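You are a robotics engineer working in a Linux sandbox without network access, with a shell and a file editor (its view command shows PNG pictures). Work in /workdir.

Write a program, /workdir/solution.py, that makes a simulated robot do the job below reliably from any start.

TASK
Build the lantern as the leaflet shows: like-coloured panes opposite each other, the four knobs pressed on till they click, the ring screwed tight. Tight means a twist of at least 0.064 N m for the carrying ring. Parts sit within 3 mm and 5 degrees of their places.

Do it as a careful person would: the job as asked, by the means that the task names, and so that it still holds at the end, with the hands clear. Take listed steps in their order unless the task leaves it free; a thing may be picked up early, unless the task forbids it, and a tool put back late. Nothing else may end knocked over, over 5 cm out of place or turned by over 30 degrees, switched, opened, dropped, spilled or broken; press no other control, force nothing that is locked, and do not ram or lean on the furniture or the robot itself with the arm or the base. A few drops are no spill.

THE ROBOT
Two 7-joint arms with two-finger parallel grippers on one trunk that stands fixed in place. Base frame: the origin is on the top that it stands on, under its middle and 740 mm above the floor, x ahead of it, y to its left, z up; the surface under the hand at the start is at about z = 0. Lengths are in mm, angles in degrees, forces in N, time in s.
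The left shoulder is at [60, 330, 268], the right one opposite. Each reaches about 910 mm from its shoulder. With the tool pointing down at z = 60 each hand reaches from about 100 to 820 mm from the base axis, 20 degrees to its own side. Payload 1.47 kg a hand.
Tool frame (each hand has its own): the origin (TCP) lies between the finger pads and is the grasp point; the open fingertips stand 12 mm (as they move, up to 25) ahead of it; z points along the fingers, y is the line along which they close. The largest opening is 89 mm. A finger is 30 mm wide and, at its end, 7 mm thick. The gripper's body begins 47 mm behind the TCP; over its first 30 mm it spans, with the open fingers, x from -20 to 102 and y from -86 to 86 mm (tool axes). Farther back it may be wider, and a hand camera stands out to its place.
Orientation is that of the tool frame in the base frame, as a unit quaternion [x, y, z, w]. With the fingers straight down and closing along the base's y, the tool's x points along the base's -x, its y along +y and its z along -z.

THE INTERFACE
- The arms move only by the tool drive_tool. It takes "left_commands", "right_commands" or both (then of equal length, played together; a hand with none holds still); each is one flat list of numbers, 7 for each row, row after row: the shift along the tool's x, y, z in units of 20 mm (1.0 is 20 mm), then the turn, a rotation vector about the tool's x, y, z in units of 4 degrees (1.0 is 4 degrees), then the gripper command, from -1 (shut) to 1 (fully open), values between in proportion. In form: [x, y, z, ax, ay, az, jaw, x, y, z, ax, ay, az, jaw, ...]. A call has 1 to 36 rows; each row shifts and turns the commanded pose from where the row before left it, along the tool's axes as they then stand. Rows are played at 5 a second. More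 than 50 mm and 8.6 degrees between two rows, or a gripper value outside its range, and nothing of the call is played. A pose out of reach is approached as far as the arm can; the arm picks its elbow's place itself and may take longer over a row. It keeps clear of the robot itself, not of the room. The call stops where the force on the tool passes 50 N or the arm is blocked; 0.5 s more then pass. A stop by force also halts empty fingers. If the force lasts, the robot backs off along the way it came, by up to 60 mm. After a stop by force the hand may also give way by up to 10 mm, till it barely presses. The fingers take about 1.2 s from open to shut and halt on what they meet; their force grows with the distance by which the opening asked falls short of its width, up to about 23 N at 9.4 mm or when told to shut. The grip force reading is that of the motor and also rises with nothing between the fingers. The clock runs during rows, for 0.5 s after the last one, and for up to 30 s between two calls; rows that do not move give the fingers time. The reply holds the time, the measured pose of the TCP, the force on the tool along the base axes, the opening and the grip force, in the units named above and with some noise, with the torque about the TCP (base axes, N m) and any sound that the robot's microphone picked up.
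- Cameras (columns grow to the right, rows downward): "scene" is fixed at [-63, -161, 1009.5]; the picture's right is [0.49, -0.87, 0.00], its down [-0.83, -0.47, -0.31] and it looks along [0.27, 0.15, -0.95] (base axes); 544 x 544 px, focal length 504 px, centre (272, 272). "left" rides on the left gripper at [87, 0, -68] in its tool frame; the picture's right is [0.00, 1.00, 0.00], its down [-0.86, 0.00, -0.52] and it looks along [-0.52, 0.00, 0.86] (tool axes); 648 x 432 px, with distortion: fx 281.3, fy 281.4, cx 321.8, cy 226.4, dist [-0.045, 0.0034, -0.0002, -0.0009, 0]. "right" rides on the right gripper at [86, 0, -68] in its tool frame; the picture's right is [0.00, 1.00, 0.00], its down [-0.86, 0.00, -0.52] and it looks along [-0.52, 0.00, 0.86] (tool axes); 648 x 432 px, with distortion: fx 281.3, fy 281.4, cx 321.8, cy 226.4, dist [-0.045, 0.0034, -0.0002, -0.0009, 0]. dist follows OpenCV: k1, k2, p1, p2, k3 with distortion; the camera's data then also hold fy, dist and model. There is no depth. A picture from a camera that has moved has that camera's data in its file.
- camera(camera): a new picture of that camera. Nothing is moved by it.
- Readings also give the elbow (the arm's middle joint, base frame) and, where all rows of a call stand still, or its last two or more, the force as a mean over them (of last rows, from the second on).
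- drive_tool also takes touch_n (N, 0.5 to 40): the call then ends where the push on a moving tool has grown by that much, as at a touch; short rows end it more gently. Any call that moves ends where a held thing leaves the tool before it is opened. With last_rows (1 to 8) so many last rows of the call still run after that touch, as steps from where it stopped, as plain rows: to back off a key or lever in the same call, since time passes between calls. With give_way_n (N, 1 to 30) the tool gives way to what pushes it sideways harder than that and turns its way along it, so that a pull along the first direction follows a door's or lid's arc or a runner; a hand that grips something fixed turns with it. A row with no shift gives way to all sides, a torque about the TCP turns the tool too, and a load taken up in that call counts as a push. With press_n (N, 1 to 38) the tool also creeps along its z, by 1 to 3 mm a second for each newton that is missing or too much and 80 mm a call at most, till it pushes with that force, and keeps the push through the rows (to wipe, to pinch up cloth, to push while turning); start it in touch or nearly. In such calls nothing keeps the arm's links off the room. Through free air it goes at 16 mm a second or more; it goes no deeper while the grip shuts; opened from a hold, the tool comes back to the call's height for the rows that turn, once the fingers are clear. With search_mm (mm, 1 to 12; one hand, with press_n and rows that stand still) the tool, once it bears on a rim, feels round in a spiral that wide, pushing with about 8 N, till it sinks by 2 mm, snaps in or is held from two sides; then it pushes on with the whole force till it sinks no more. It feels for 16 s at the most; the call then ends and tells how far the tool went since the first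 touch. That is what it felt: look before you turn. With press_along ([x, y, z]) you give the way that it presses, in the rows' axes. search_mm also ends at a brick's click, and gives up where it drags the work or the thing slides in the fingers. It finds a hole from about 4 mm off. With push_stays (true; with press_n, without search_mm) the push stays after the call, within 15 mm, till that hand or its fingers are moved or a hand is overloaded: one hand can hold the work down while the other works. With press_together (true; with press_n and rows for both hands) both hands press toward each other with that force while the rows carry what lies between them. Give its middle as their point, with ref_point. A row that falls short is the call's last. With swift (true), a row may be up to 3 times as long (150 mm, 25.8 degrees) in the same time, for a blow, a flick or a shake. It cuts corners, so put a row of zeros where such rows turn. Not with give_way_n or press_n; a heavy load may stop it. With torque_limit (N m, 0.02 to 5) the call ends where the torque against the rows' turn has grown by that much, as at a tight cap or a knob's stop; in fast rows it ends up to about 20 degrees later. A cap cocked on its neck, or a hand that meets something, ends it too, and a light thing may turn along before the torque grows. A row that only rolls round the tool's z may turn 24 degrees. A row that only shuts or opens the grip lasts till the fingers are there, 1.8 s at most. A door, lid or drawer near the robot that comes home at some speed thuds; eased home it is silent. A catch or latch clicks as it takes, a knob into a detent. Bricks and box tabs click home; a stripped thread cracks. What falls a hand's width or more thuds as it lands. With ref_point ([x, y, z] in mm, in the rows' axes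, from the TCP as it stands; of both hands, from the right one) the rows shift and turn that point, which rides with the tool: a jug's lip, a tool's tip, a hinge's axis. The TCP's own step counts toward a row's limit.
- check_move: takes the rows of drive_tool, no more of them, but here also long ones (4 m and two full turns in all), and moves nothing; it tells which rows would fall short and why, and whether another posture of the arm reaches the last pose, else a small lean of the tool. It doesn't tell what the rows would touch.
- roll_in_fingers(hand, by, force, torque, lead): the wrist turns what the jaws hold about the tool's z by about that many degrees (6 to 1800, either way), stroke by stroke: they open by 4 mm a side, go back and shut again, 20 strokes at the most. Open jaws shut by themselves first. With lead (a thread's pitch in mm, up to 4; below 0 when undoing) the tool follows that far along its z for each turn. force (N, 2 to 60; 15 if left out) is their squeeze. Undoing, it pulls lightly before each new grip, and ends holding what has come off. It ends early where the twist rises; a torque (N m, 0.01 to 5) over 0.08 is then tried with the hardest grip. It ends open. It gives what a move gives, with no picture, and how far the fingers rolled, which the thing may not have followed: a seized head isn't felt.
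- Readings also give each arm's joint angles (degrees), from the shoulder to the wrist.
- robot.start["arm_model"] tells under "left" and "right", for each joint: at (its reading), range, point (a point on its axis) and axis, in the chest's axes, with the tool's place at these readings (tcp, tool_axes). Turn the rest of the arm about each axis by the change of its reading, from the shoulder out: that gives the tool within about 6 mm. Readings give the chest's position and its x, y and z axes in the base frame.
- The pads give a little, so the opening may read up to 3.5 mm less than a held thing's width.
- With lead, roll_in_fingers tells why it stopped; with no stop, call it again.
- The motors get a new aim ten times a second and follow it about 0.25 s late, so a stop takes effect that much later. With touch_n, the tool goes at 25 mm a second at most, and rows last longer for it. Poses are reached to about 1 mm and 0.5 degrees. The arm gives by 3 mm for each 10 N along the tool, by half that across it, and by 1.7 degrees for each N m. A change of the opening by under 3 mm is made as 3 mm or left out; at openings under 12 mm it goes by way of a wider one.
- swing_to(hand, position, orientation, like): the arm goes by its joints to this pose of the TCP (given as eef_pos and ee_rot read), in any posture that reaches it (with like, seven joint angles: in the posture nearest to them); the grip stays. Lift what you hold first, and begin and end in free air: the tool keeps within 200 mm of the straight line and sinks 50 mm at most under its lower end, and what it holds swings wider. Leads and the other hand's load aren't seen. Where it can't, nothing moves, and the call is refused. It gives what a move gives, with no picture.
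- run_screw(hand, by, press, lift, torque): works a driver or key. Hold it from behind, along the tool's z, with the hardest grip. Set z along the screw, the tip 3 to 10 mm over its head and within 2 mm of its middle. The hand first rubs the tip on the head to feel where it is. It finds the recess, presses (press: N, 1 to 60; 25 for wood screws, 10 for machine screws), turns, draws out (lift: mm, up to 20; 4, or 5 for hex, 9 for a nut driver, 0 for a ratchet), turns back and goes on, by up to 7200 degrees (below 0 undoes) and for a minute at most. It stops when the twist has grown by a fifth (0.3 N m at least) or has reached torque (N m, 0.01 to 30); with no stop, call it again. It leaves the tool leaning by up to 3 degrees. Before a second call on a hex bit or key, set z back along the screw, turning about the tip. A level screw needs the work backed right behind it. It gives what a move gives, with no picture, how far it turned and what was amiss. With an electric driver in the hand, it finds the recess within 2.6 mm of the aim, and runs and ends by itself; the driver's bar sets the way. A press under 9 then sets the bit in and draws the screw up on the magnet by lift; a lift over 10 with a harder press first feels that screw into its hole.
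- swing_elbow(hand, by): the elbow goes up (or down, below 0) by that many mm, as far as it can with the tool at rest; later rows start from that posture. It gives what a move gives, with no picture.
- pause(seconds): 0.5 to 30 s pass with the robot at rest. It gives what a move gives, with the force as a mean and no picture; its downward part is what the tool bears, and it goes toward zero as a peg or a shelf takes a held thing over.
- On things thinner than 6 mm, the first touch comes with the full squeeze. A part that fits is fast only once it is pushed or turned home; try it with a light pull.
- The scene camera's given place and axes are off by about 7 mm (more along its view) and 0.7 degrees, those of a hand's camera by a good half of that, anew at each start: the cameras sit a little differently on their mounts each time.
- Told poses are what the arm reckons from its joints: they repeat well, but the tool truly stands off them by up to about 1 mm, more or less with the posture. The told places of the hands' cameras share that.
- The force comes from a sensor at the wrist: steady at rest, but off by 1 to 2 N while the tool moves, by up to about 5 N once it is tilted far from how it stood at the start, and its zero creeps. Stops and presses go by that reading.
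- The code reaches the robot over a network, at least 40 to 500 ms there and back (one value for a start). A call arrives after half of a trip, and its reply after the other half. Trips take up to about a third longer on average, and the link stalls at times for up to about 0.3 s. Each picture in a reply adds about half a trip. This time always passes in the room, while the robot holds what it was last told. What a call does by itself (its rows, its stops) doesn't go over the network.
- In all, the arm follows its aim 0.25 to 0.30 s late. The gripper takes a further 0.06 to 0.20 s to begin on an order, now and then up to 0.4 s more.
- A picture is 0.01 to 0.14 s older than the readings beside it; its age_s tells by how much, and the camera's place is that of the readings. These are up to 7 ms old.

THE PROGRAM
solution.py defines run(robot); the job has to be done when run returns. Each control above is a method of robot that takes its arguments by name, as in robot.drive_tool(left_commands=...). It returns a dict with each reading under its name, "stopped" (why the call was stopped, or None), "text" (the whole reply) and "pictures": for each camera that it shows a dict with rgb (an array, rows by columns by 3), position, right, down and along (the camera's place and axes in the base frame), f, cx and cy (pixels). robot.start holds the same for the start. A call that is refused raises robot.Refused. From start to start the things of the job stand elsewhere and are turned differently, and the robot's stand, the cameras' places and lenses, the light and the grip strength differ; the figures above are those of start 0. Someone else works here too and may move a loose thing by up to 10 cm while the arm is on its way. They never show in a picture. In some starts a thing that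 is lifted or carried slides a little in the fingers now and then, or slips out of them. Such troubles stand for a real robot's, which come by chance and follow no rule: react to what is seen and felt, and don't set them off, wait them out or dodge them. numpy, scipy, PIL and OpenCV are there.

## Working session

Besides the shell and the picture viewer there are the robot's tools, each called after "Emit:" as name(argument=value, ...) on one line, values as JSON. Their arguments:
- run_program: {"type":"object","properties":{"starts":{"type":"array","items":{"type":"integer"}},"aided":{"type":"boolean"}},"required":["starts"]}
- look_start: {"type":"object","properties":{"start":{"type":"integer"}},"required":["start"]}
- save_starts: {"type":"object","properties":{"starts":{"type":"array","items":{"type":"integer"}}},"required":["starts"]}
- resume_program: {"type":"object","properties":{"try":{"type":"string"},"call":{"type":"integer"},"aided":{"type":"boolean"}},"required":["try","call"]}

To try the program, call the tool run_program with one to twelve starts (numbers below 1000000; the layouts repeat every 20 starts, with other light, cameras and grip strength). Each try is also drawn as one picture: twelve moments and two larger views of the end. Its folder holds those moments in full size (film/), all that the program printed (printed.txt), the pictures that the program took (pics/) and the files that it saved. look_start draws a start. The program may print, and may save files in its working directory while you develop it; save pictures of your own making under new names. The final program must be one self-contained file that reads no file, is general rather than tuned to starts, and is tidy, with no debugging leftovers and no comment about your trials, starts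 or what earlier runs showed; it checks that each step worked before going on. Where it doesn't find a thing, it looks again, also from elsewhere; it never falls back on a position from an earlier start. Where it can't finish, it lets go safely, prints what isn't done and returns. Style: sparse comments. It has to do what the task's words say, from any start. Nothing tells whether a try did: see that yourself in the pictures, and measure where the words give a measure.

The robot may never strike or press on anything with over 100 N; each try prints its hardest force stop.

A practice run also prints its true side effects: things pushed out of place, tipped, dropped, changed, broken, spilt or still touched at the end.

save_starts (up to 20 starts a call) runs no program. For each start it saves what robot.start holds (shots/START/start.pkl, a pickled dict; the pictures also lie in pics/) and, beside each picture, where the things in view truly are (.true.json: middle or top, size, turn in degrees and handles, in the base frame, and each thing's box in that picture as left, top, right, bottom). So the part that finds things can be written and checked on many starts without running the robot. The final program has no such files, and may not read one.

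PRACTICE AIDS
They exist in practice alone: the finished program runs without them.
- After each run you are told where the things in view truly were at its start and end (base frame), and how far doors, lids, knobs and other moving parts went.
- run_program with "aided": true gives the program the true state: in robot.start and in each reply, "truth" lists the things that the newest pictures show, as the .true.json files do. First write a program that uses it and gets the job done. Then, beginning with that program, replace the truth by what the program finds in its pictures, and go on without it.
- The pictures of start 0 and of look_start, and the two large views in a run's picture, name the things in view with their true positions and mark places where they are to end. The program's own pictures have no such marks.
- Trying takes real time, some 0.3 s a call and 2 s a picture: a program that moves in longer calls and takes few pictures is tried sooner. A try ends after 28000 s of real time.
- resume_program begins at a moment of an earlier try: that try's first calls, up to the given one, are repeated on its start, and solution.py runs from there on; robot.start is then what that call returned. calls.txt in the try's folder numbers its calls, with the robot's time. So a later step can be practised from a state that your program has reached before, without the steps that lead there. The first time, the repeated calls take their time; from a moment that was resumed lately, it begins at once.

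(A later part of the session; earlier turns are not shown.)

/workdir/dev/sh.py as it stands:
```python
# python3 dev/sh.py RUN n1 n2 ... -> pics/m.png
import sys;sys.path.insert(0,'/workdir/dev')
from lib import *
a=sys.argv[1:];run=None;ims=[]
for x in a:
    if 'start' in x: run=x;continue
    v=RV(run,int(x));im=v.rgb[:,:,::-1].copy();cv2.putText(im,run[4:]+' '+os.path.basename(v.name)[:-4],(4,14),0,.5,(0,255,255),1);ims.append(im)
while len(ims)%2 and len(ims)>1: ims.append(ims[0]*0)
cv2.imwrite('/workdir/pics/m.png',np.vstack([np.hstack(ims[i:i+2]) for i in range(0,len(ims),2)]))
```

```bash
cd /workdir; sed -n 348,520p runs/021_start87/log.txt | cut -c1-230
```

```text
STEP fetch pane @348
 route left cost 1.0 (374.0 -76.8 96.8 | yaw -1.2 tilt 180.0 dir -87) [ 52.   7.  -0. 100.   0.  73.  51.]
  351.7 l [254.8  80.3 296.8] e [-0.1  0.1 -1.2] F [-0.3  0.  -0.2] Tz -0.01 op 32.6 
  354.4 l [374.2 -77.6 278.2] e [ 0.2 -0.8 -0.3] F [-0.3  0.1  0.1] Tz 0.0 op 32.6 {'swing': [52.0, 7.0, -0.0, 100.0, 0.0, 73.0, 51.0]}
  355.8 l [374.2 -77.3 278.2] e [ 0.2 -0.5 -0.3] F [-0.2  0.2  0. ] Tz 0.0 op 22.4 
  357.7 l [373.9 -77.3 151.8] e [-0.1 -0.5 -0. ] F [-0.2  0.1  0. ] Tz 0.0 op 22.7 
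  358.6 l [374.1 -77.5 152.2] e [ 0.1 -0.7  0.4] F [-0.3  0.1  0. ] Tz 0.0 op 22.7 
  359.6 l [374.1 -77.2 132.8] e [ 0.1 -0.4  0.2] F [-0.2  0.2  0.3] Tz 0.0 op 22.7 
  362.1 l [373.9 -76.6  96.5] e [-0.1  0.2 -0.3] F [-0.1  0.2  0.1] Tz 0.0 op 22.4 {'touch_n': 5}
  363.5 l [373.8 -77.5  96.6] e [-0.2 -0.7 -0.2] F [-0.5 -1.7  0. ] Tz -0.04 op 3.2 
  364.4 l [373.9 -77.4  96.6] e [-0.1 -0.6 -0.2] F [-0.6 -2.1  0.1] Tz -0.04 op 3.2 
  366.0 l [374.2 -77.1 118.7] e [ 0.2 -0.3 -0.1] F [-0.2  0.2 -0.8] Tz -0.01 op 3.2 
  367.5 l [374.2 -77.4 152.5] e [ 0.2 -0.6  0.7] F [-0.2  0.1 -0.7] Tz 0.0 op 3.2 
STEP mount pane @368
 route left cost 0.9 (253.5 37.9 130.5 | yaw -91.5 tilt 180.0 dir -1) [ 56. -25.  -0. 133.   0.  72. -35.]
  371.2 l [253.8  37.7 258.8] e [ 0.3 -0.2  0.3] F [-0.2  0.1 -0.8] Tz 0.0 op 3.2 
  pic 045_over_pane
  held pane at [254.   37.2 224.9] tilt 0 dir 38 TRUE d [ 0.  -0.8 -0.1] tilt 0 yaw -91.0
  lantern [ 0.6 -0.9  1. ] 0.1 matched 0.50 1
  372.3 l [253.7  37.7 258.3] e [-0.4  0.7 -0.2] F [-0.3  0.1 -0.7] Tz -0.01 op 3.2 
  374.4 l [253.8  37.8 227.7] e [-0.3  0.8 -0.8] F [-0.1 -0.1 -0.6] Tz -0.01 op 3.2 {'touch_n': 6}
  376.0 l [253.9  37.2 217.5] e [-0.2  0.2 -1. ] F [-0.3  0.  -0.5] Tz 0.0 op 3.2 {'touch_n': 6}
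  382.3 l [254.2  37.  130.5] e [0.1 0.  8. ] F [-0.3  0.3  0.8] Tz 0.0 op 3.2 {'touch_n': 6} stopped in row 28 (left hand): touch
  probe 0.0 0.0 short by 0.0 [0.  0.2 1.5]
  383.6 l [254.1  37.  130.4] e [-0.1  0.  -0.1] F [-0.2  0.1  0. ] Tz 0.0 op 22.7 
  385.0 l [254.   37.8 155.4] e [-0.2  0.8 -0.1] F [-0.3  0.1 -0.3] Tz 0.0 op 22.7 
  386.7 l [253.7  38.  258.5] e [-0.4  1.   0. ] F [-0.3  0.  -0.2] Tz 0.0 op 22.7 
  pic 046_done_pane
  fitted pane at [254.1  37.   96.5] tilt 0 dir 0 TRUE d [-0.9 -1.  -0.5] tilt 0 yaw -91.0
  verify [0.4 0.1 0. ] tilt 0.0 matched 0.72
STEP fetch pane @387
 route left cost 1.1 (372.9 -126.8 96.8 | yaw -1.2 tilt 180.0 dir -87) [56. 15.  0. 90.  0. 75. 54.]
  391.6 l [ 372.8 -127.6  150.7] e [-0.1 -0.8 -1.1] F [-0.1  0.   0. ] Tz 0.0 op 22.7 
  392.4 l [ 372.6 -127.7  150.9] e [-0.3 -0.9 -0.9] F [-0.2  0.  -0.1] Tz 0.0 op 22.7 
  393.5 l [ 372.6 -127.2  131.7] e [-0.3 -0.4 -0.9] F [-0.2 -0.1  0. ] Tz 0.0 op 22.7 
  395.9 l [ 372.7 -127.3   96.3] e [-0.2 -0.5 -0.5] F [-0.1  0.1  0. ] Tz 0.0 op 22.7 {'touch_n': 5}
  397.4 l [ 372.6 -127.5   96.3] e [-0.3 -0.7 -0.5] F [-0.1 -0.8  0.1] Tz 0.0 op 3.2 
  398.2 l [ 372.6 -127.5   96.3] e [-0.3 -0.7 -0.5] F [-0.2 -1.1  0. ] Tz 0.01 op 3.2 
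  399.9 l [ 372.7 -127.3  118.8] e [-0.2 -0.5 -0. ] F [-0.1  0.3 -0.5] Tz -0.01 op 3.2 
  401.3 l [ 372.4 -127.   151.2] e [-0.5 -0.2 -0.6] F [-0.4  0.  -0.8] Tz 0.0 op 3.2 
STEP mount pane @401
 route left cost 0.8 (340.1 34.9 130.5 | yaw 88.6 tilt 180.0 dir 179) [ 47. -14.  -0. 123.   0.  71. 135.]
  403.0 l [ 372.3 -126.7  277.6] e [-0.6  0.1 -0.9] F [-0.3  0.  -1.1] Tz 0.0 op 3.2 
  405.5 l [340.5  34.7 278.1] e [ 0.4 -0.2 -0.4] F [-0.3  0.1 -0.6] Tz 0.0 op 3.2 {'swing': [47.0, -14.0, -0.0, 123.0, 0.0, 71.0, 135.0]}
  406.7 l [339.9  34.6 258.5] e [-0.2 -0.3  0. ] F [-0.5  0.1 -0.7] Tz 0.0 op 3.2 
  pic 047_over_pane
  held pane at [340.   34.7 224.4] tilt 0 dir -128 TRUE d [ 0.   0.7 -0.6] tilt 0 yaw 89.0
  lantern [-0.1  0.4 -0. ] 0.0 matched 0.73 1
  407.9 l [340.3  35.2 258.2] e [ 0.3 -0.2 -0.3] F [-0.3  0.  -0.7] Tz 0.0 op 3.2 
  409.7 l [339.9  35.1 228.5] e [-0.1 -0.3  0. ] F [-0.2 -0.2 -0.5] Tz 0.0 op 3.2 {'touch_n': 6}
  411.3 l [339.8  35.3 217.8] e [-0.2 -0.1 -0.7] F [-0.1  0.1 -0.7] Tz 0.0 op 3.2 {'touch_n': 6}
  417.6 l [340.2  35.4 130.2] e [0.2 0.  7.7] F [-0.6  0.2  0.6] Tz 0.0 op 3.2 {'touch_n': 6} stopped in row 28 (left hand): touch
  probe 0.0 0.0 short by -0.3 [-0.3  0.2  1.3]
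  418.8 l [340.2  35.5 130.1] e [ 0.   0.1 -0.1] F [-0.3  0.   0.1] Tz 0.0 op 22.7 
  420.3 l [339.7  35.1 155.3] e [-0.5 -0.3  0.1] F [-0.3 -0.1  0.2] Tz -0.01 op 22.7 
  421.9 l [339.6  35.9 258.3] e [-0.4  0.5 -0.2] F [-0.3  0.  -0.3] Tz 0.0 op 22.7 
  pic 048_done_pane
  fitted pane at [340.   35.4  96.5] tilt 0 dir 0 TRUE d [-0.   1.4 -0.5] tilt 0 yaw 89.0
  verify [-0.2 -0.5  0.1] tilt 0.0 matched 0.62
STEP fetch pane @422
 route left cost 1.1 (371.9 -176.8 96.8 | yaw -1.2 tilt 180.0 dir -87) [58. 24.  0. 77.  0. 79. 57.]
  427.3 l [ 372.7 -177.3  151.5] e [ 0.8 -0.5 -0.3] F [-0.4  0.1 -0.1] Tz 0.0 op 22.7 
  428.1 l [ 372.9 -177.1  151.5] e [ 1.  -0.3 -0.3] F [-0.3  0.2 -0.1] Tz 0.0 op 22.7 
  429.2 l [ 373.4 -176.8  132.3] e [ 1.5  0.  -0.3] F [-0.2 -0.2  0. ] Tz 0.0 op 22.7 
  431.6 l [ 373.  -177.1   95.5] e [ 1.1 -0.3 -1.3] F [-0.3  0.  -0.1] Tz -0.01 op 22.7 {'touch_n': 5}
  433.1 l [ 373.  -177.7   96.1] e [ 1.1 -0.9 -0.7] F [-0.1 -2.5 -0.1] Tz -0.01 op 3.2 
  433.9 l [ 373.  -177.7   96.1] e [ 1.1 -0.9 -0.7] F [-0.1 -2.7  0. ] Tz -0.01 op 3.2 
  435.6 l [ 372.4 -176.7  117.6] e [ 0.5  0.1 -1.2] F [-0.3 -0.1 -0.8] Tz -0.01 op 3.2 
  437.0 l [ 372.5 -176.9  151.2] e [ 0.6 -0.1 -0.6] F [-0.3 -0.3 -0.6] Tz 0.0 op 3.2 
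STEP mount pane @437
 route left cost 0.6 (298.0 79.3 130.5 | yaw -1.3 tilt 180.0 dir 89) [ 47. -26.   0. 133.   0.  72.  45.]
  438.6 l [ 372.1 -176.5  278.1] e [ 0.2  0.3 -0.4] F [-0.4  0.1 -0.9] Tz 0.0 op 3.2 
  440.6 l [297.7  79.7 278.7] e [-0.3  0.4  0.2] F [-0.2 -0.1 -0.7] Tz 0.0 op 3.2 {'swing': [47.0, -26.0, 0.0, 133.0, 0.0, 72.0, 45.0]}
  441.8 l [297.7  79.4 258.3] e [-0.3  0.1 -0.2] F [-0.3  0.1 -0.6] Tz -0.01 op 3.2 
  pic 049_over_pane
  held pane at [298.1  79.5 224.2] tilt 0 dir 135 TRUE d [ 3.1  0.5 -0.8] tilt 0 yaw -1.0
  lantern [ 0.4 -0.3  0.6] -0.4 matched 0.66 1
  442.9 l [298.9  78.2 258.4] e [ 0.3 -0.9 -0.1] F [-0.2  0.1 -0.9] Tz 0.0 op 3.2 
  444.8 l [298.6  78.4 228.8] e [-0.  -0.7  0.3] F [-0.3  0.  -0.6] Tz 0.0 op 3.2 {'touch_n': 6}
  446.4 l [298.7  78.6 219. ] e [ 0.1 -0.5  0.5] F [-0.1  0.  -0.3] Tz 0.0 op 3.2 {'touch_n': 6}
  451.8 l [298.5  78.7 143.8] e [-0.1 -0.4 21.3] F [ 0.3 -0.3 -4.4] Tz -0.03 op 3.2 {'touch_n': 6} stopped in row 24 (left hand): touch
  probe 0.0 0.0 short by 13.3 [ 0.5 -0.4 -3.5]
  454.1 l [299.   77.7 139.5] e [ 0.5 -1.  -4.3] F [-2.8  2.4  8.7] Tz -0.11 op 3.5 {'press_n': 11}
  455.3 l [298.8  78.5 139.4] e [ 0.3  0.3 -4.1] F [ 1.  -0.8  1.5] Tz -0.05 op 3.2 
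  456.4 l [298.4  78.6 139.4] e [-0.6  0.3 -1. ] F [ 2.7 -0.7  0.1] Tz -0.03 op 3.2 
  457.4 l [298.5  78.7 139.5] e [-0.5  0.3 -0.3] F [ 1.2 -0.9 -2. ] Tz -0.03 op 3.2 
  458.5 l [298.7  78.5 139.6] e [-0.1  0.   0.6] F [ 0.  -0.2  0. ] Tz -0.03 op 3.2 
  pressed, short by 9.1
  459.8 l [298.7  78.5 139.5] e [ 0.   0.  -0.1] F [-0.4  0.1  0.1] Tz 0.0 op 22.7 
  461.2 l [298.8  78.6 164.2] e [ 0.1 -0.  -0.4] F [-0.3 -0.2 -0.3] Tz -0.01 op 22.7 
  462.9 l [298.5  78.9 258.3] e [-0.1 -0.2 -0.2] F [-0.4 -0.2  0. ] Tz 0.0 op 22.7 
  pic 050_done_pane
  fitted pane at [298.6  79.1  96.5] tilt 0 dir 0 TRUE d [ 2.6  1.1 -9.5] tilt 0 yaw -2.0
  verify [-0.1 -0.9  0.1] tilt 0.0 matched 0.90
STEP fetch pane @463
 route left cost 1.3 (370.8 -226.8 96.8 | yaw -1.2 tilt 180.0 dir -87) [61. 36.  0. 59. -0. 86. 60.]
  464.7 l [297.3  79.  278.8] e [-0.7 -0.3  0.3] F [-0.4  0.  -0.2] Tz -0.01 op 22.7 
  467.8 l [ 370.8 -226.9  278.4] e [-0.  -0.1 -0.1] F [-0.4  0.1 -0.1] Tz 0.0 op 22.7 {'swing': [61.0, 36.0, 0.0, 59.0, -0.0, 86.0, 60.0]}
  469.8 l [ 371.2 -225.9  152. ] e [0.4 0.9 0.2] F [-0.4  0.1  0. ] Tz 0.0 op 22.7 
  470.6 l [ 371.1 -226.   152.3] e [0.3 0.8 0.5] F [-0.3  0.1  0. ] Tz -0.01 op 22.7 
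  471.6 l [ 371.2 -226.2  133.3] e [0.4 0.6 0.7] F [-0.3  0.   0.2] Tz 0.0 op 22.7 
  474.1 l [ 371.2 -226.2   96.9] e [0.4 0.6 0.1] F [-0.5  0.   0. ] Tz 0.0 op 22.7 {'touch_n': 5}
  475.6 l [ 370.8 -227.1   97. ] e [-0.  -0.3  0.2] F [-0.8 -2.6 -0.1] Tz -0.1 op 3.5 
  476.4 l [ 370.8 -227.1   97. ] e [-0.  -0.3  0.2] F [-0.8 -2.6  0.1] Tz -0.1 op 3.5 
  478.1 l [ 371.3 -226.   118.4] e [ 0.5  0.8 -0.4] F [-0.3 -0.1 -1. ] Tz 0.0 op 3.2 
  479.5 l [ 370.9 -226.7  152. ] e [0.1 0.1 0.2] F [-0.4  0.  -0.7] Tz 0.0 op 3.2 
STEP mount pane @480
 route left cost 0.5 (296.1 -6.9 130.5 | yaw -1.7 tilt 180.0 dir 88) [ 55. -13.   0. 122.   0.  71.  53.]
  482.2 l [296.2  -6.5 258.5] e [0.1 0.4 0. ] F [-0.5 -0.1 -0.9] Tz 0.0 op 3.2 
  pic 051_over_pane
  held pane at [296.4  -6.5 224.3] tilt 0 dir -131 TRUE d [1.4 0.5 0.3] tilt 0 yaw -1.0
  lantern [ 0.2 -0.3  1.1] 0.4 matched 0.43 1
  483.3 l [296.2  -7.5 258.2] e [-0.3 -0.3 -0.3] F [-0.3 -0.1 -0.6] Tz 0.0 op 3.2 
  485.1 l [296.1  -7.6 228.7] e [-0.4 -0.4  0.2] F [-0.4 -0.1 -0.6] Tz 0.0 op 3.2 {'touch_n': 6}
  486.8 l [296.3  -7.6 218.9] e [-0.2 -0.4  0.4] F [-0.3 -0.1 -0.6] Tz 0.0 op 3.2 {'touch_n': 6}
  490.8 l [296.9  -8.1 169.1] e [ 0.4 -0.9 46.6] F [ 1.8 -1.6 -2.3] Tz 0.0 op 3.2 {'touch_n': 6} stopped in row 17 (left hand): touch
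  probe 0.0 0.0 short by 38.6 [ 2.1 -1.5 -1.7]
  493.0 l [297.   -8.9 162.5] e [ 0.1 -0.8 -6.6] F [-0.1  0.8  8.3] Tz -0.01 op 3.2 {'press_n': 11}
  494.3 l [296.5  -7.9 161.9] e [-0.5  0.8 -4.3] F [ 1.9 -1.9  1.1] Tz 0.0 op 3.2 
  495.3 l [296.8  -8.1 161.8] e [-0.1  0.2 -0.8] F [ 0.4 -1.   0.1] Tz -0.01 op 3.2 
  pressed, short by 31.3
  496.6 l [296.8  -8.  161.7] e [ 0.   0.1 -0.1] F [-0.7 -0.1 -0.1] Tz 0.0 op 22.7 
  498.2 l [296.8  -7.8 187.3] e [0.1 0.1 0.5] F [-0.4  0.  -0.2] Tz -0.01 op 22.7 
  499.8 l [296.2  -7.1 258.7] e [-0.3  0.1  0.2] F [-0.3  0.  -0.2] Tz 0.0 op 22.7 
  pic 052_done_pane
  fitted pane at [296.5  -7.2  96.5] tilt 0 dir 0 TRUE d [  0.5   0.8 -30.5] tilt 1 yaw -1.0
  verify [-1.8 -1.5  0. ] tilt 0.0 matched 0.38
STEP tidy roof @500
STEP fetch roof @500
 route right cost 3.4 (292.8 338.0 86.9 | yaw 178.8 tilt 180.0 dir -87) [  68.   41.   -0.   53.    0.   86. -110.]
  502.4 l [295.8  -6.3 278.4] e [-0.3  0.6 -0.1] F [-0.6  0.  -0.3] Tz 0.0 op 22.7 
  507.3 l [250.3 540.  400.6] e [0.3 0.  0.6] F [-0.4 -0.1 -0.1] Tz -0.01 op 22.7 {'swing': [-17.0, -38.0, -19.0, 120.0, -11.0, 97.0, -153.0]}
  510.7 r [301.9 276.8 265.2] e [ 0.6 -0.3  0.3] F [-0.2  0.3  0.4] Tz -0.01 op 89.0 {'swing': [68.0, 41.0, -0.0, 53.0, 0.0, 86.0, -110.0]}
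  513.2 r [301.  276.9 264.8] e [-0.3 -0.2 -0.1] F [-0.3  0.3  0.4] Tz -0.01 op 44.5 
  515.1 r [292.8 337.4 141.5] e [-0.  -0.6 -0.4] F [-0.1  0.3  0.1] Tz -0.01 op 44.5 
  pic 053_grab_roof
  sight roof (292.5 338.9 20.1 | yaw 178.7 tilt 0.0 dir -157) matched 0.91
  racked roof at [292.5 338.8  52.6] tilt 0 dir -157 TRUE d [-0.5  0.8 -0.4] tilt 0 yaw -91.0
  516.2 r [291.8 339.  141. ] e [-0.7  0.2 -0.9] F [-0.4  0.3  0.3] Tz -0.01 op 44.5 
  517.3 r [292.6 339.1 122.7] e [0.1 0.3 0.1] F [-0.3  0.3  0.4] Tz -0.01 op 44.5 
  519.7 r [292.7 339.8  86.6] e [ 0.2  1.  -0.3] F [-0.3  0.2  0.3] Tz -0.01 op 44.5 {'touch_n': 5}
  521.2 r [293.  339.5  86.8] e [ 0.5  0.7 -0.1] F [ 1.5 -0.1  1.2] Tz -0.01 op 25.0 
  522.0 r [292.9 339.5  86.8] e [ 0.4  0.7 -0.1] F [0.1 0.2 0.5] Tz -0.03 op 25.0 
  523.7 r [292.4 339.2 108. ] e [-0.1  0.4 -0.9] F [-0.2  0.3 -3.1] Tz -0.01 op 25.0 
  525.1 r [293.  338.9 141.2] e [ 0.5  0.1 -0.7] F [-0.2  0.2 -2.7] Tz -0.02 op 25.0 
STEP mount roof @507
 route right cost 0.7 (297.5 35.8 211.4 | yaw 178.7 tilt 180.0 dir -91) [  57.   -8.    0.  109.   -0.   79. -122.]
  527.1 r [301.6 278.1 265.1] e [0.3 1.  0.2] F [-0.4  0.4 -2.4] Tz -0.01 op 25.0 
  529.9 r [297.8  36.  331.8] e [0.3 0.2 0.4] F [-0.3  0.3 -2.7] Tz -0.01 op 25.0 {'swing': [57.0, -8.0, 0.0, 109.0, -0.0, 79.0, -122.0]}
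  531.0 r [297.   36.6 321.9] e [-0.5  0.8  0.5] F [-0.1  0.3 -2.6] Tz -0.01 op 25.0 
  pic 054_over_roof
  load roof [ 1.1  0.2 -0.3] [-0.3 -0.1  0.1] q 0.88
  held roof at [295.8  36.6 287.9] tilt 0 dir -61 TRUE d [-0.2  0.6 -0.1] tilt 0 yaw -92.0
  lantern [-6.   0.8  0.5] -0.7 matched 0.62 1
  532.2 r [293.3  36.6 320.3] e [ 0.8 -0.2 -0.8] F [-0.4  0.4 -2.9] Tz 0.0 op 25.0 
  537.0 r [293.8  36.4 233.3] e [ 1.3 -0.4  4.2] F [-0.4  0.2 -1.7] Tz -0.02 op 24.3 {'touch_n': 7} stopped in row 19 (right hand): touch
  probe 0.0 0.0 short by 22.2 [ 0.  -0.2  1.2]
  538.6 r [293.5  35.1 237.6] e [-0.3 -1.3  0.3] F [-0.3  0.4 -2.6] Tz -0.01 op 24.3 
FAILED the roof does not go into its seat
STEP mount roof @507
 route right cost 0.9 (291.7 35.6 211.1 | yaw 87.9 tilt 179.6 dir -170) [ 57.  -9.  -0. 110.   0.  80. -30.]
  542.4 r [291.3  34.8 321.6] e [-0.4 -0.8  0.5] F [-0.4  0.4 -2.8] Tz -0.01 op 24.3 
  pic 055_over_roof
  load roof [-0.2  0.1 -0.3] [-0.  -1.   1.3] q 0.43
  held roof at [291.1  35.  287.5] tilt 1 dir -109 TRUE d [ 2.1 -0.  -1.5] tilt 6 yaw 178.0
  lantern [ 0.5 -0.4 -0.1] 0.9 matched 0.62 1
  543.6 r [292.   36.8 321.2] e [-0.2  0.3  0.4] F [-1.1  1.  -2.9] Tz -0.01 op 24.3 
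  548.4 r [290.9  37.1 233.3] e [-1.3  0.6  4.5] F [-1.1  0.6 -1.2] Tz 0.05 op 24.3 {'touch_n': 7} stopped in row 19 (right hand): touch
  probe 0.0 0.0 short by 22.5 [ 0.  -0.4  1.7]
  549.3 r [291.   36.7 237.4] e [ 0.1 -0.4  0.1] F [-0.4  0.3 -2.8] Tz -0.01 op 24.3 
FAILED the roof does not go into its seat
STEP mount roof @507
 route right cost 0.9 (292.5 35.9 210.8 | yaw -2.4 tilt 178.9 dir 158) [ 57.  -9.  -0. 109.   1.  79.  59.]
```

View /workdir/runs/021_start87/film.png

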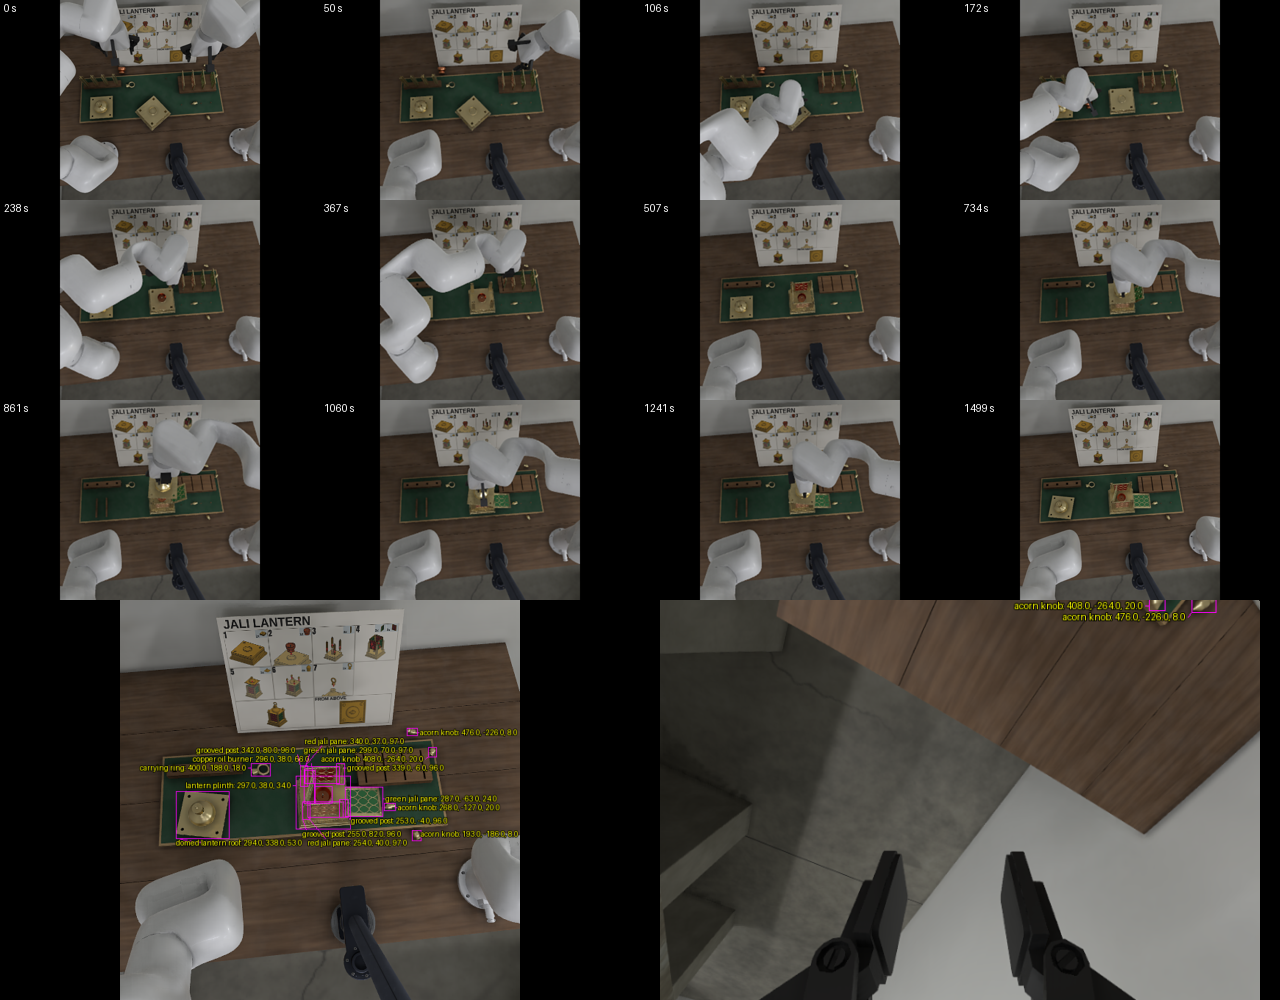

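```bash
cd /workdir; for s in 85 89 90 83 96 88 87 81; do echo "== $s"; awk '/^STEP mount pane/{f=1} /^STEP (fetch|tidy)/{f=0} f' runs/021_start$s/log.txt | grep -E "held pane|lantern|probe|pressed|fitted pane|verify" | sed -E 's/held pane at.*TRUE/H/; s/fitted pane at.*TRUE/F/' | tr '\n' ' ' | sed 's/  H d/\nH/g' | tr -s ' ' | cut -c1-230; echo; done; python3 dev/sh.py 021_start87 49 50 51 52
```

```text
== 85

H [-0.6 -0.5 -0.9] tilt 0 yaw 91.0 lantern [-0.2 -0.1 0.3] -0.1 matched 0.64 1 probe 0.0 0.0 short by 0.1 [ 0. -0.4 1.2] F d [-0.6 0.1 -0.5] tilt 0 yaw 91.0 verify [ 0.4 0.6 -0.1] tilt 0.0 matched 0.79 
H [ 0. -0.3 0.9] tilt 0 yaw 91.0 lantern [-0.1 0.1 0.5] -0.2 matched 0.71 1 probe 0.0 0.0 short by 0.9 [-0.4 -0.7 1.4] F d [-0.7 -0.8 -0.5] tilt 0 yaw 91.0 verify [ 0.2 0.9 -0. ] tilt 0.0 matched 0.69 
H [0.6 0. 0. ] tilt 0 yaw 1.0 lantern [0.4 0.2 1.1] 0.1 matched 0.70 1 probe 0.0 0.0 short by 0.6 [-0.1 -0.3 1.1] F d [ 0.7 -0.6 -0.5] tilt 0 yaw 1.0 verify [-0. 0.3 0. ] tilt 0.0 matched 0.92 
H [-0.3 0.2 0.3] tilt 0 yaw 1.0 lantern [ 0.1 -0.4 1.4] -0.0 matched 0.67 1 probe 0.0 0.0 short by 0.2 [ 0. -0.1 1.1] F d [-1.1 0.1 -0.5] tilt 0 yaw 1.0 verify [ 1. -0.5 0.1] tilt 0.0 matched 0.95 

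== 89

H [0.4 0.7 0.2] tilt 0 yaw 91.0 lantern [0.3 0.3 1.2] -0.0 matched 0.55 1 probe 0.0 0.0 short by -0.2 [-0.2 0.3 0.9] F d [ 0.8 0.6 -0.5] tilt 0 yaw 92.0 verify [-0.1 -0.5 0. ] tilt 0.0 matched 0.69 
H [ 0.2 -1.1 -2. ] tilt 1 yaw 92.0 lantern [-0.6 -0.8 1.8] 0.1 matched 0.57 1 probe 0.0 0.0 short by -1.6 [-1.1 -0.8 1.4] F d [ 0.1 -0.7 -0.5] tilt 0 yaw 92.0 verify [0.7 0.9 0.1] tilt 0.0 matched 0.90 
H [-0.3 0.3 -2.3] tilt 1 yaw 2.0 lantern [0.3 0. 1.5] -0.1 matched 0.67 1 probe 0.0 0.0 short by -2.2 [-1.1 0.2 1.7] F d [ 0.3 -1. -0.5] tilt 0 yaw 2.0 verify [0.1 0.8 0.1] tilt 0.0 matched 0.79 
H [0.4 0.2 0. ] tilt 0 yaw 2.0 lantern [ 0.1 -0.2 2. ] -0.1 matched 0.65 1 probe 0.0 0.0 short by -0.1 [-0.3 0.5 1.4] F d [ 0.6 -0.2 -0.5] tilt 0 yaw 2.0 verify [ 0.9 -0.3 -0. ] tilt 0.0 matched 0.74 

== 90

H [0.4 0.4 0.3] tilt 0 yaw -90.0 lantern [-0.1 0.4 1.1] -0.1 matched 0.55 1 probe 0.0 0.0 short by 0.3 [-0.1 -0.2 1.2] F d [-2. 1.1 -0.5] tilt 0 yaw -90.0 verify [ 1. -0.3 0.1] tilt 0.0 matched 0.67 
H [-0. -1.4 -0.2] tilt 0 yaw 90.0 lantern [0. 0.1 1.2] 0.2 matched 0.52 1 probe 0.0 0.0 short by -0.3 [-0.4 -1.1 1.2] F d [-0.9 -0. -0.5] tilt 0 yaw 90.0 verify [0.6 2.5 0.1] tilt 0.0 matched 0.69 
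H [ 0.2 -0.1 -0.5] tilt 0 yaw 0.0 lantern [ 0.1 -0.5 0.9] -0.1 matched 0.53 1 probe 0.0 0.0 short by -0.3 [ 0. -0.1 1.6] F d [-0.7 0.6 -0.5] tilt 0 yaw 0.0 verify [ 0.7 -0.4 0.1] tilt 0.0 matched 0.87 
H [-1. -0. -0.] tilt 0 yaw 0.0 lantern [0.1 0.1 1.6] 0.1 matched 0.50 1 probe 0.0 0.0 short by 0.4 [-0.4 0.8 0.7] F d [-0.8 0.7 -0.5] tilt 0 yaw 0.0 verify [ 0.7 -0.6 -0.1] tilt 0.0 matched 0.79 

== 83

H [0.1 1.1 0.8] tilt 0 yaw 90.0 lantern [ 0.4 -0.1 0.6] -0.1 matched 0.65 1 probe 0.0 0.0 short by 0.4 [-0.2 0.8 1.6] F d [-0.6 1. -0.5] tilt 0 yaw 90.0 verify [ 0.5 -1. 0.1] tilt 0.0 matched 0.90 
H [0.5 0.6 0.4] tilt 0 yaw 90.0 lantern [-0. -0.1 0.6] 0.2 matched 0.64 1 probe 0.0 0.0 short by 1.1 [-0.2 0.1 1.3] F d [-0.6 0.5 -0.5] tilt 0 yaw 91.0 verify [ 0.4 -1. 0.1] tilt 0.0 matched 0.95 
H [1. 0.2 0.7] tilt 0 yaw 1.0 lantern [-0.3 -0.1 0.8] -0.1 matched 0.65 1 probe 0.0 0.0 short by 1.0 [-0.7 0.2 1.2] F d [-0.2 -0. -0.5] tilt 0 yaw 0.0 verify [-0.1 -0.6 -0.4] tilt 0.0 matched 0.87 
H [ 1.2 -0. 0.2] tilt 0 yaw 0.0 lantern [-0. -0.2 0.8] 0.0 matched 0.68 1 probe 0.0 0.0 short by 0.6 [-0.7 0.1 1.8] F d [ 0.3 -0.2 -0.5] tilt 0 yaw 1.0 verify [-0.5 -0.1 -0.1] tilt 0.0 matched 0.85 

== 96

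H [ 0.1 -0.5 -0.2] tilt 0 yaw 92.0 lantern [-0.1 -0.1 0.7] -0.4 matched 0.65 1 probe 0.0 0.0 short by 0.2 [-0.1 -0.4 1.4] F d [-0.6 -0.4 -0.5] tilt 0 yaw 92.0 verify [ 0.2 -0.4 -0.1] tilt 0.0 matched 0.79 
H [ 0.1 -1.2 -0.8] tilt 0 yaw 92.0 lantern [ 0.3 -0.7 1.1] 0.3 matched 0.64 1 probe 0.0 0.0 short by -0.4 [-0.1 -0.3 0.2] F d [-0.3 -0.4 -0.5] tilt 0 yaw 92.0 verify [ 0.1 -0. 0. ] tilt 0.0 matched 0.87 
H [-0.1 -0.6 -0.6] tilt 0 yaw 3.0 lantern [0.4 0.7 1.1] -0.0 matched 0.71 1 probe 0.0 0.0 short by -0.5 [-0.3 0.1 1.3] F d [ 1.2 0.2 -0.5] tilt 0 yaw 2.0 verify [-0.4 -0.1 0.1] tilt 0.0 matched 0.79 
H [1.1 0.3 0.3] tilt 0 yaw 2.0 lantern [-0.7 0.2 1.7] 0.0 matched 0.66 1 probe 0.0 0.0 short by 0.3 [0.6 0.5 1.4] F d [ 1.4 -0.5 -0.5] tilt 0 yaw 3.0 verify [-0.2 -0.1 -0.2] tilt 0.0 matched 0.97 

== 88

H [-0.4 1.5 -0.3] tilt 0 yaw 92.0 lantern [0.3 0.1 0.7] -0.1 matched 0.64 1 probe 0.0 0.0 short by 0.3 [-0.3 0.6 1.4] F d [ 0.7 1.5 -0.5] tilt 0 yaw 92.0 verify [-0.8 -1.4 0. ] tilt 0.0 matched 0.82 
H [-0.5 2. -0.8] tilt 0 yaw 92.0 lantern [-0.6 -0.4 0.7] 0.2 matched 0.64 1 probe 0.0 0.0 short by -0.5 [-0.1 0.3 1.6] F d [-0.9 1.6 -0.5] tilt 0 yaw 92.0 verify [ 0.4 -1.1 0.1] tilt 0.0 matched 0.79 
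H [-0.3 1.1 0.6] tilt 0 yaw 2.0 lantern [-0.1 -0.3 1.3] -0.1 matched 0.67 1 probe 0.0 0.0 short by 0.1 [-0.4 0.1 1.4] F d [-0.2 2. -0.5] tilt 0 yaw 2.0 verify [ 0.1 -0.6 -0.1] tilt 0.0 matched 0.85 
H [ 1.8 0.4 -0.6] tilt 0 yaw 2.0 lantern [ 0.5 -1.3 1.1] 0.1 matched 0.72 1 probe 0.0 0.0 short by 0.2 [ 2. -0.5 0.4] F d [ 0.8 -0.3 -0.5] tilt 0 yaw 2.0 verify [-2.2 0.2 0.1] tilt 0.0 matched 0.85 

== 87

H [ 0. -0.8 -0.1] tilt 0 yaw -91.0 lantern [ 0.6 -0.9 1. ] 0.1 matched 0.50 1 probe 0.0 0.0 short by 0.0 [0. 0.2 1.5] F d [-0.9 -1. -0.5] tilt 0 yaw -91.0 verify [0.4 0.1 0. ] tilt 0.0 matched 0.72 
H [ 0. 0.7 -0.6] tilt 0 yaw 89.0 lantern [-0.1 0.4 -0. ] 0.0 matched 0.73 1 probe 0.0 0.0 short by -0.3 [-0.3 0.2 1.3] F d [-0. 1.4 -0.5] tilt 0 yaw 89.0 verify [-0.2 -0.5 0.1] tilt 0.0 matched 0.62 
H [ 3.1 0.5 -0.8] tilt 0 yaw -1.0 lantern [ 0.4 -0.3 0.6] -0.4 matched 0.66 1 probe 0.0 0.0 short by 13.3 [ 0.5 -0.4 -3.5] pressed, short by 9.1 F d [ 2.6 1.1 -9.5] tilt 0 yaw -2.0 verify [-0.1 -0.9 0.1] tilt 0.0 matched 0.90 
H [1.4 0.5 0.3] tilt 0 yaw -1.0 lantern [ 0.2 -0.3 1.1] 0.4 matched 0.43 1 probe 0.0 0.0 short by 38.6 [ 2.1 -1.5 -1.7] pressed, short by 31.3 F d [ 0.5 0.8 -30.5] tilt 1 yaw -1.0 verify [-1.8 -1.5 0. ] tilt 0.0 matched 0.38 

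== 81

H [1.1 0.1 0.4] tilt 0 yaw 1.0 lantern [-0.1 0.1 0.6] -0.1 matched 0.64 1 probe 0.0 0.0 short by 0.6 [0.8 0.4 1.2] F d [ 0.8 1.2 -0.5] tilt 0 yaw 1.0 verify [-1.6 -1.3 -0. ] tilt 0.0 matched 0.85 
H [ 0.5 -0.7 3.4] tilt 0 yaw 1.0 lantern [ 0.4 -0.4 1.3] 0.0 matched 0.67 1 probe 0.0 0.0 short by 3.4 [-0.2 0.1 1.4] pressed, short by 3.4 F d [-0.2 -0.2 -0.5] tilt 0 yaw 1.0 verify [ 0.4 -0.3 -0.1] tilt 0.0 matched 0.97 
H [0.4 0.5 0.3] tilt 0 yaw 91.0 lantern [-0.2 0.1 1.1] -0.1 matched 0.68 1 probe 0.0 0.0 short by -0.1 [-0.3 0.3 1.5] F d [-0.7 0.3 -0.5] tilt 0 yaw 91.0 verify [ 0.6 -0.5 -0.1] tilt 0.0 matched 0.95 
H [-0.2 1.3 0.3] tilt 0 yaw 91.0 lantern [ 0.1 -0.4 0.9] 0.1 matched 0.70 1 probe 0.0 0.0 short by 0.5 [0.1 0.3 1.2] F d [ 0.4 0.2 -0.5] tilt 0 yaw 91.0 verify [-0.7 -0.3 -0. ] tilt 0.0 matched 0.97 
```

View /workdir/pics/m.png

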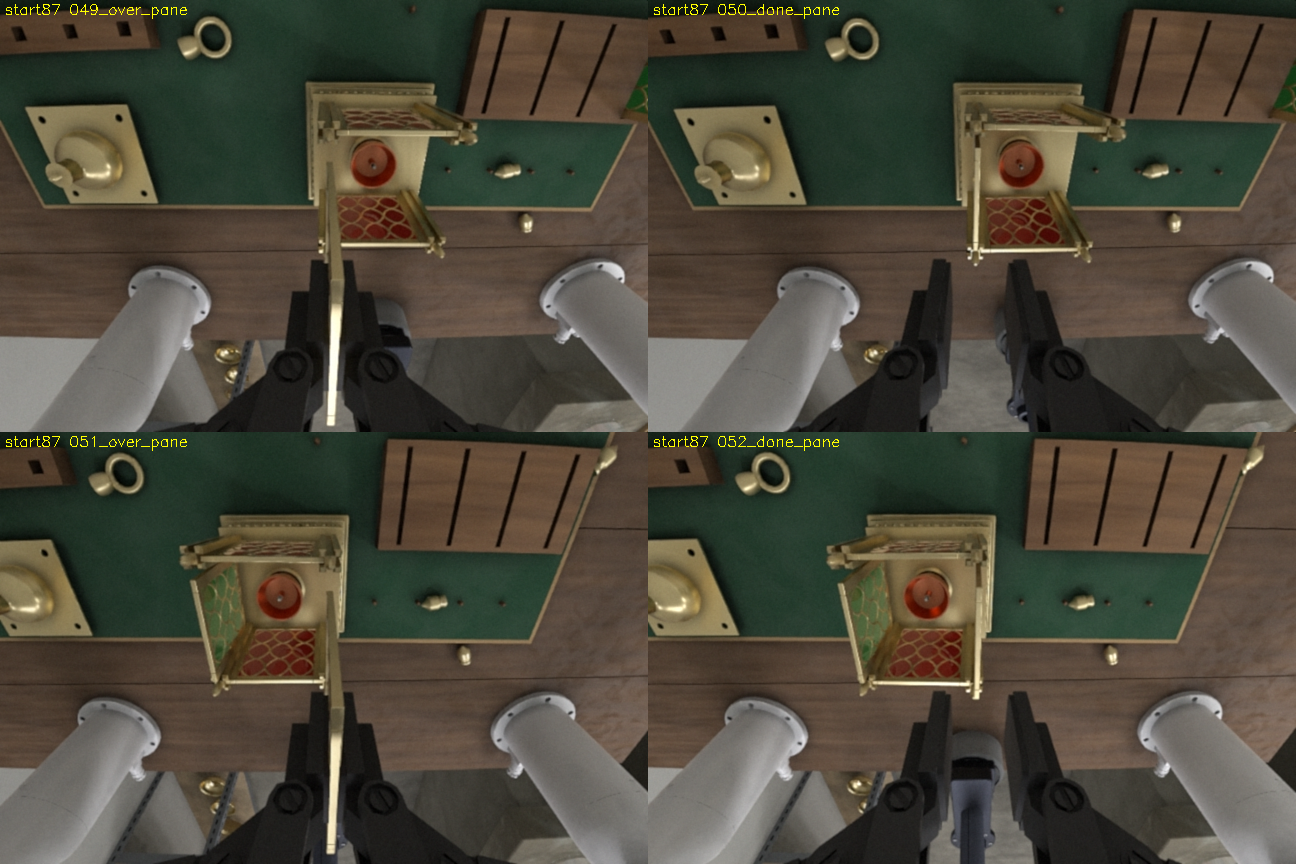

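```bash
cd /workdir; n=$(grep -n "STEP fetch knob" runs/021_start85/log.txt | head -1 | cut -d: -f1); tail -n +$n runs/021_start85/log.txt | grep -vE '^ +[0-9]+\.[0-9] [lr] \[|^ route|redness' | cut -c1-170 | head -150
```

```text
STEP fetch knob @109
  pic 064_view
  pic 065_view
  ident knob [217.3  96.2  20. ] 7 tilt 87.0 dir 154) lean False 316/321 fill 0.95 con 1.80
  loose knob at [217.3  96.2  20. ] tilt 87 dir 154 TRUE d [-0.7  0.2  0. ] tilt 87 yaw -102.0
STEP fetch knob @109
  pic 066_grab_knob
  sight knob (229.7 90.8 19.3 | yaw -114.2 tilt 87.0 dir 156) fill 1.00 con 1.85
  loose knob at [217.8  96.1  20. ] tilt 87 dir 156 TRUE d [-0.2  0.1  0. ] tilt 87 yaw -102.0
  pic 067_held_knob
  load knob [-1.1 -0.1  0.1] [-0.6  0.  -0. ] q 0.85
  held knob at [218.8  95.7  70.3] tilt 86 dir 156 TRUE d [ 0.8 -0.3  0.3] tilt 87 yaw -102.0
STEP mount knob @109
  pic 068_over_knob
  held knob at [361.1 -57.4 196.8] tilt 0 dir -63 TRUE d [-0.9 -0.4 -1.2] tilt 1 yaw -70.0
  lantern [0.1 0.3 0.7] 0.3 matched 0.85 1
  probe 0.0 0.0 short by -1.8 [-0.2  0.   1.4]
  pic 069_done_knob
  fitted knob at [362.3 -57.1 163. ] tilt 0 dir 0 TRUE d [-0.7  0.9  0. ] tilt 0 yaw -71.0
STEP click knob @109
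  tip at -0.6
STEP fetch knob @109
  pic 070_view
  pic 071_view
  ident knob [ 248.9 -141.1   20. ]  tilt 87.0 dir -139) lean False 316/327 fill 0.95 con 1.76
  loose knob at [ 248.9 -141.1   20. ] tilt 87 dir -139 TRUE d [-0.1 -0.1  0. ] tilt 87 yaw 119.0
STEP fetch knob @609
  pic 072_grab_knob
  sight knob (259.2 -132.3 19.3 | yaw -49.3 tilt 87.0 dir -139) fill 1.00 con 1.82
  loose knob at [ 249.3 -140.8   20. ] tilt 87 dir -139 TRUE d [0.3 0.2 0. ] tilt 87 yaw 119.0
  pic 073_held_knob
  load knob [-8.2  0.7 -7. ] [14. -0.  0.] q 0.84
  held knob at [ 255.1 -134.6   73.9] tilt 101 dir -139 TRUE d [6.1 5.4 3.9] tilt 87 yaw 117.0
STEP mount knob @630
  pic 074_over_knob
  held knob at [359.6  28.5 197.6] tilt 0 dir -30 TRUE d [ 0.6  1.5 -8.4] tilt 13 yaw 71.0
  probe 0.0 0.0 short by -0.7 [-0.3  0.3 -0.1]
  pic 075_done_knob
  fitted knob at [360.4  28.9 163. ] tilt 0 dir 0 TRUE d [ 0.4 17.9  7. ] tilt 92 yaw -16.0
STEP click knob @646
  tip at -8.9
FAILED the knob is not on its pin
STEP search knob @652
  pic 076_view
  pic 077_view
  pic 078_sweep
  pic 079_sweep
  pic 080_sweep
  pic 081_sweep
  pic 082_sweep
  pic 083_sweep
  pic 084_sweep
  pic 085_sweep
  pic 086_sweep
  pic 087_sweep
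  pic 088_sweep
  pic 089_sweep
STEP fetch knob @692
  pic 090_view
  pic 091_view
  ident knob [183.1 -99.   20. ] .2 tilt 87.0 dir 14) lean False 335/337 fill 0.99 con 1.77
  loose knob at [183.1 -99.   20. ] tilt 87 dir 14 TRUE d [-0.9  0.   0. ] tilt 87 yaw 117.0
  pic 092_grab_knob
  sight knob (171.1 -101.9 19.3 | yaw 104.3 tilt 87.0 dir 14) fill 1.00 con 1.81
  loose knob at [183.7 -98.7  20. ] tilt 87 dir 14 TRUE d [-0.3  0.3  0. ] tilt 87 yaw 117.0
STEP put_down left @752
STEP fetch knob @770
  pic 093_view
  pic 094_view
  ident knob [189.7  40.3  20. ]  tilt 87.0 dir -134) lean False 335/342 fill 0.99 con 1.79
  loose knob at [189.7  40.3  20. ] tilt 87 dir -134 TRUE d [-0.3  0.3 -0. ] tilt 87 yaw -32.0
STEP fetch knob @787
  pic 095_grab_knob
  sight knob (199.0 49.4 19.3 | yaw -45.2 tilt 87.0 dir -135) fill 1.00 con 1.84
  loose knob at [189.8  40.2  20. ] tilt 87 dir -135 TRUE d [-0.2  0.2 -0. ] tilt 87 yaw -32.0
  pic 096_held_knob
  load knob [-0.1 -0.2 -1.2] [2.8 0.  0. ] q 0.85
  held knob at [189.9  39.7  70.8] tilt 90 dir -135 TRUE d [-0.1 -0.3 -0.2] tilt 87 yaw -33.0
STEP mount knob @806
  pic 097_over_knob
  held knob at [360.1  28.  196.8] tilt 0 dir 107 TRUE d [ 0.1 -0.  -0.2] tilt 2 yaw 49.0
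  lantern [0.8 0.1 0.4] -0.1 matched 0.80 1
  probe 0.0 0.0 short by 10.8 [-0.3  0.6  1.3]
  probe 2.3 0.0 short by 10.9 [-0.1  0.   1.1]
  probe -2.3 0.0 short by 10.9 [-0.2  0.2  1.2]
  probe -1.2 -2.0 short by 11.0 [-0.2  0.   1.1]
  probe 1.2 2.0 short by 10.6 [-0.3  0.1  1.3]
  probe 1.2 -2.0 short by 11.1 [-0.1 -0.1  0.8]
  probe -1.1 2.0 short by 6.2 [-0.1  0.1  2. ]
  pressed, short by 6.3
  probe 4.4 0.0 short by 10.9 [-0.1  0.1  0.7]
  probe -4.4 0.0 short by 7.5 [-0.2  0.2  1.2]
  probe -3.6 -2.6 short by 7.2 [0.1 0.3 1.2]
  pressed, short by 6.9
  probe 3.6 2.6 short by 10.2 [-0.4  0.3  0.7]
  probe -3.6 2.6 short by 7.1 [-0.1  0.4  1.2]
  pressed, short by 7.1
  probe 3.6 -2.6 short by 10.7 [-0.2  0.4  1.1]
  probe 1.4 4.2 short by 7.6 [-0.3  0.   1.2]
  probe -1.4 -4.2 short by 7.2 [-0.4  0.   0.7]
  pressed, short by 7.0
  probe -1.4 4.2 short by 7.4 [-0.2  0.2  1.3]
  pressed, short by 7.2
  probe 1.4 -4.2 short by 10.6 [-0.3  0.4  1.6]
FAILED the knob does not go into its seat
STEP put_down left @893
STEP fetch knob @908
  pic 098_view
  pic 099_view
  ident knob [188.4   1.8  20. ] 8 tilt 87.0 dir 135) lean False 321/328 fill 0.97 con 1.80
  loose knob at [188.4   1.8  20. ] tilt 87 dir 135 TRUE d [-0.6 -0.2 -0. ] tilt 92 yaw -147.0
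STEP fetch knob @920
  pic 100_grab_knob
  sight knob (197.9 -7.8 19.3 | yaw -134.9 tilt 87.0 dir 135) fill 1.00 con 1.80
  loose knob at [188.7   1.3  20. ] tilt 87 dir 135 TRUE d [-0.3 -0.7 -0. ] tilt 92 yaw -147.0
  pic 101_held_knob
  load knob [-5.3  0.9 -5.6] [11.4  0.   0. ] q 0.89
  held knob at [192.7  -1.7  72.9] tilt 99 dir 135 TRUE d [ 4.7 -3.7  2.9] tilt 92 yaw -146.0
STEP mount knob @941
  pic 102_over_knob
  held knob at [361.5  28.3 197.7] tilt 0 dir -41 TRUE d [-1.5  2.3 -5.3] tilt 6 yaw 95.0
  lantern [-0.2 -0.7  0.6] -0.1 matched 0.76 1
  probe 0.0 0.0 short by 6.6 [-0.2 -0.1  0. ]
  pressed, short by 6.7
  probe 2.3 0.0 short by 5.2 [0.  0.  0.1]
  pressed, short by 5.5
  probe -2.3 0.0 short by 5.5 [0.1 0.3 0. ]
  pressed, short by 5.8
  probe -1.2 -2.0 short by 5.2 [ 0.2 -0.2 -0.3]
  pressed, short by 5.7
  probe 1.2 2.0 short by 5.2 [ 0.   0.  -0.4]
  pressed, short by 5.3
  probe 1.2 -2.0 short by 8.4 [ 0.  -0.1  0.3]
  probe -1.1 2.0 short by 5.0 [ 0.3 -0.3 -0.1]
  pressed, short by 5.1
  probe 4.4 0.0 short by 8.0 [ 0.  -0.2  0. ]
  probe -4.4 0.0 short by 4.5 [ 0.3 -0.1 -0.2]
  pressed, short by 4.5
  probe -3.6 -2.6 short by 7.2 [ 0.  -0.2  0. ]
  pressed, short by 7.0
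  probe 3.6 2.6 short by 4.8 [0.4 0.  0.6]
  pressed, short by 5.2
  probe -3.6 2.6 short by 4.7 [ 0.3 -0.5 -0.1]
  pressed, short by 5.1
  probe 3.6 -2.6 short by 7.9 [ 0.2 -0.1 -0.1]
  probe 1.4 4.2 short by 5.5 [ 0.3 -0.2 -0.1]
  pressed, short by 5.8
  probe -1.4 -4.2 short by 10.4 [ 0.  -0.3  0. ]
  probe -1.4 4.2 short by 5.7 [ 0.3 -0.1 -0.2]
  pressed, short by 5.9
```

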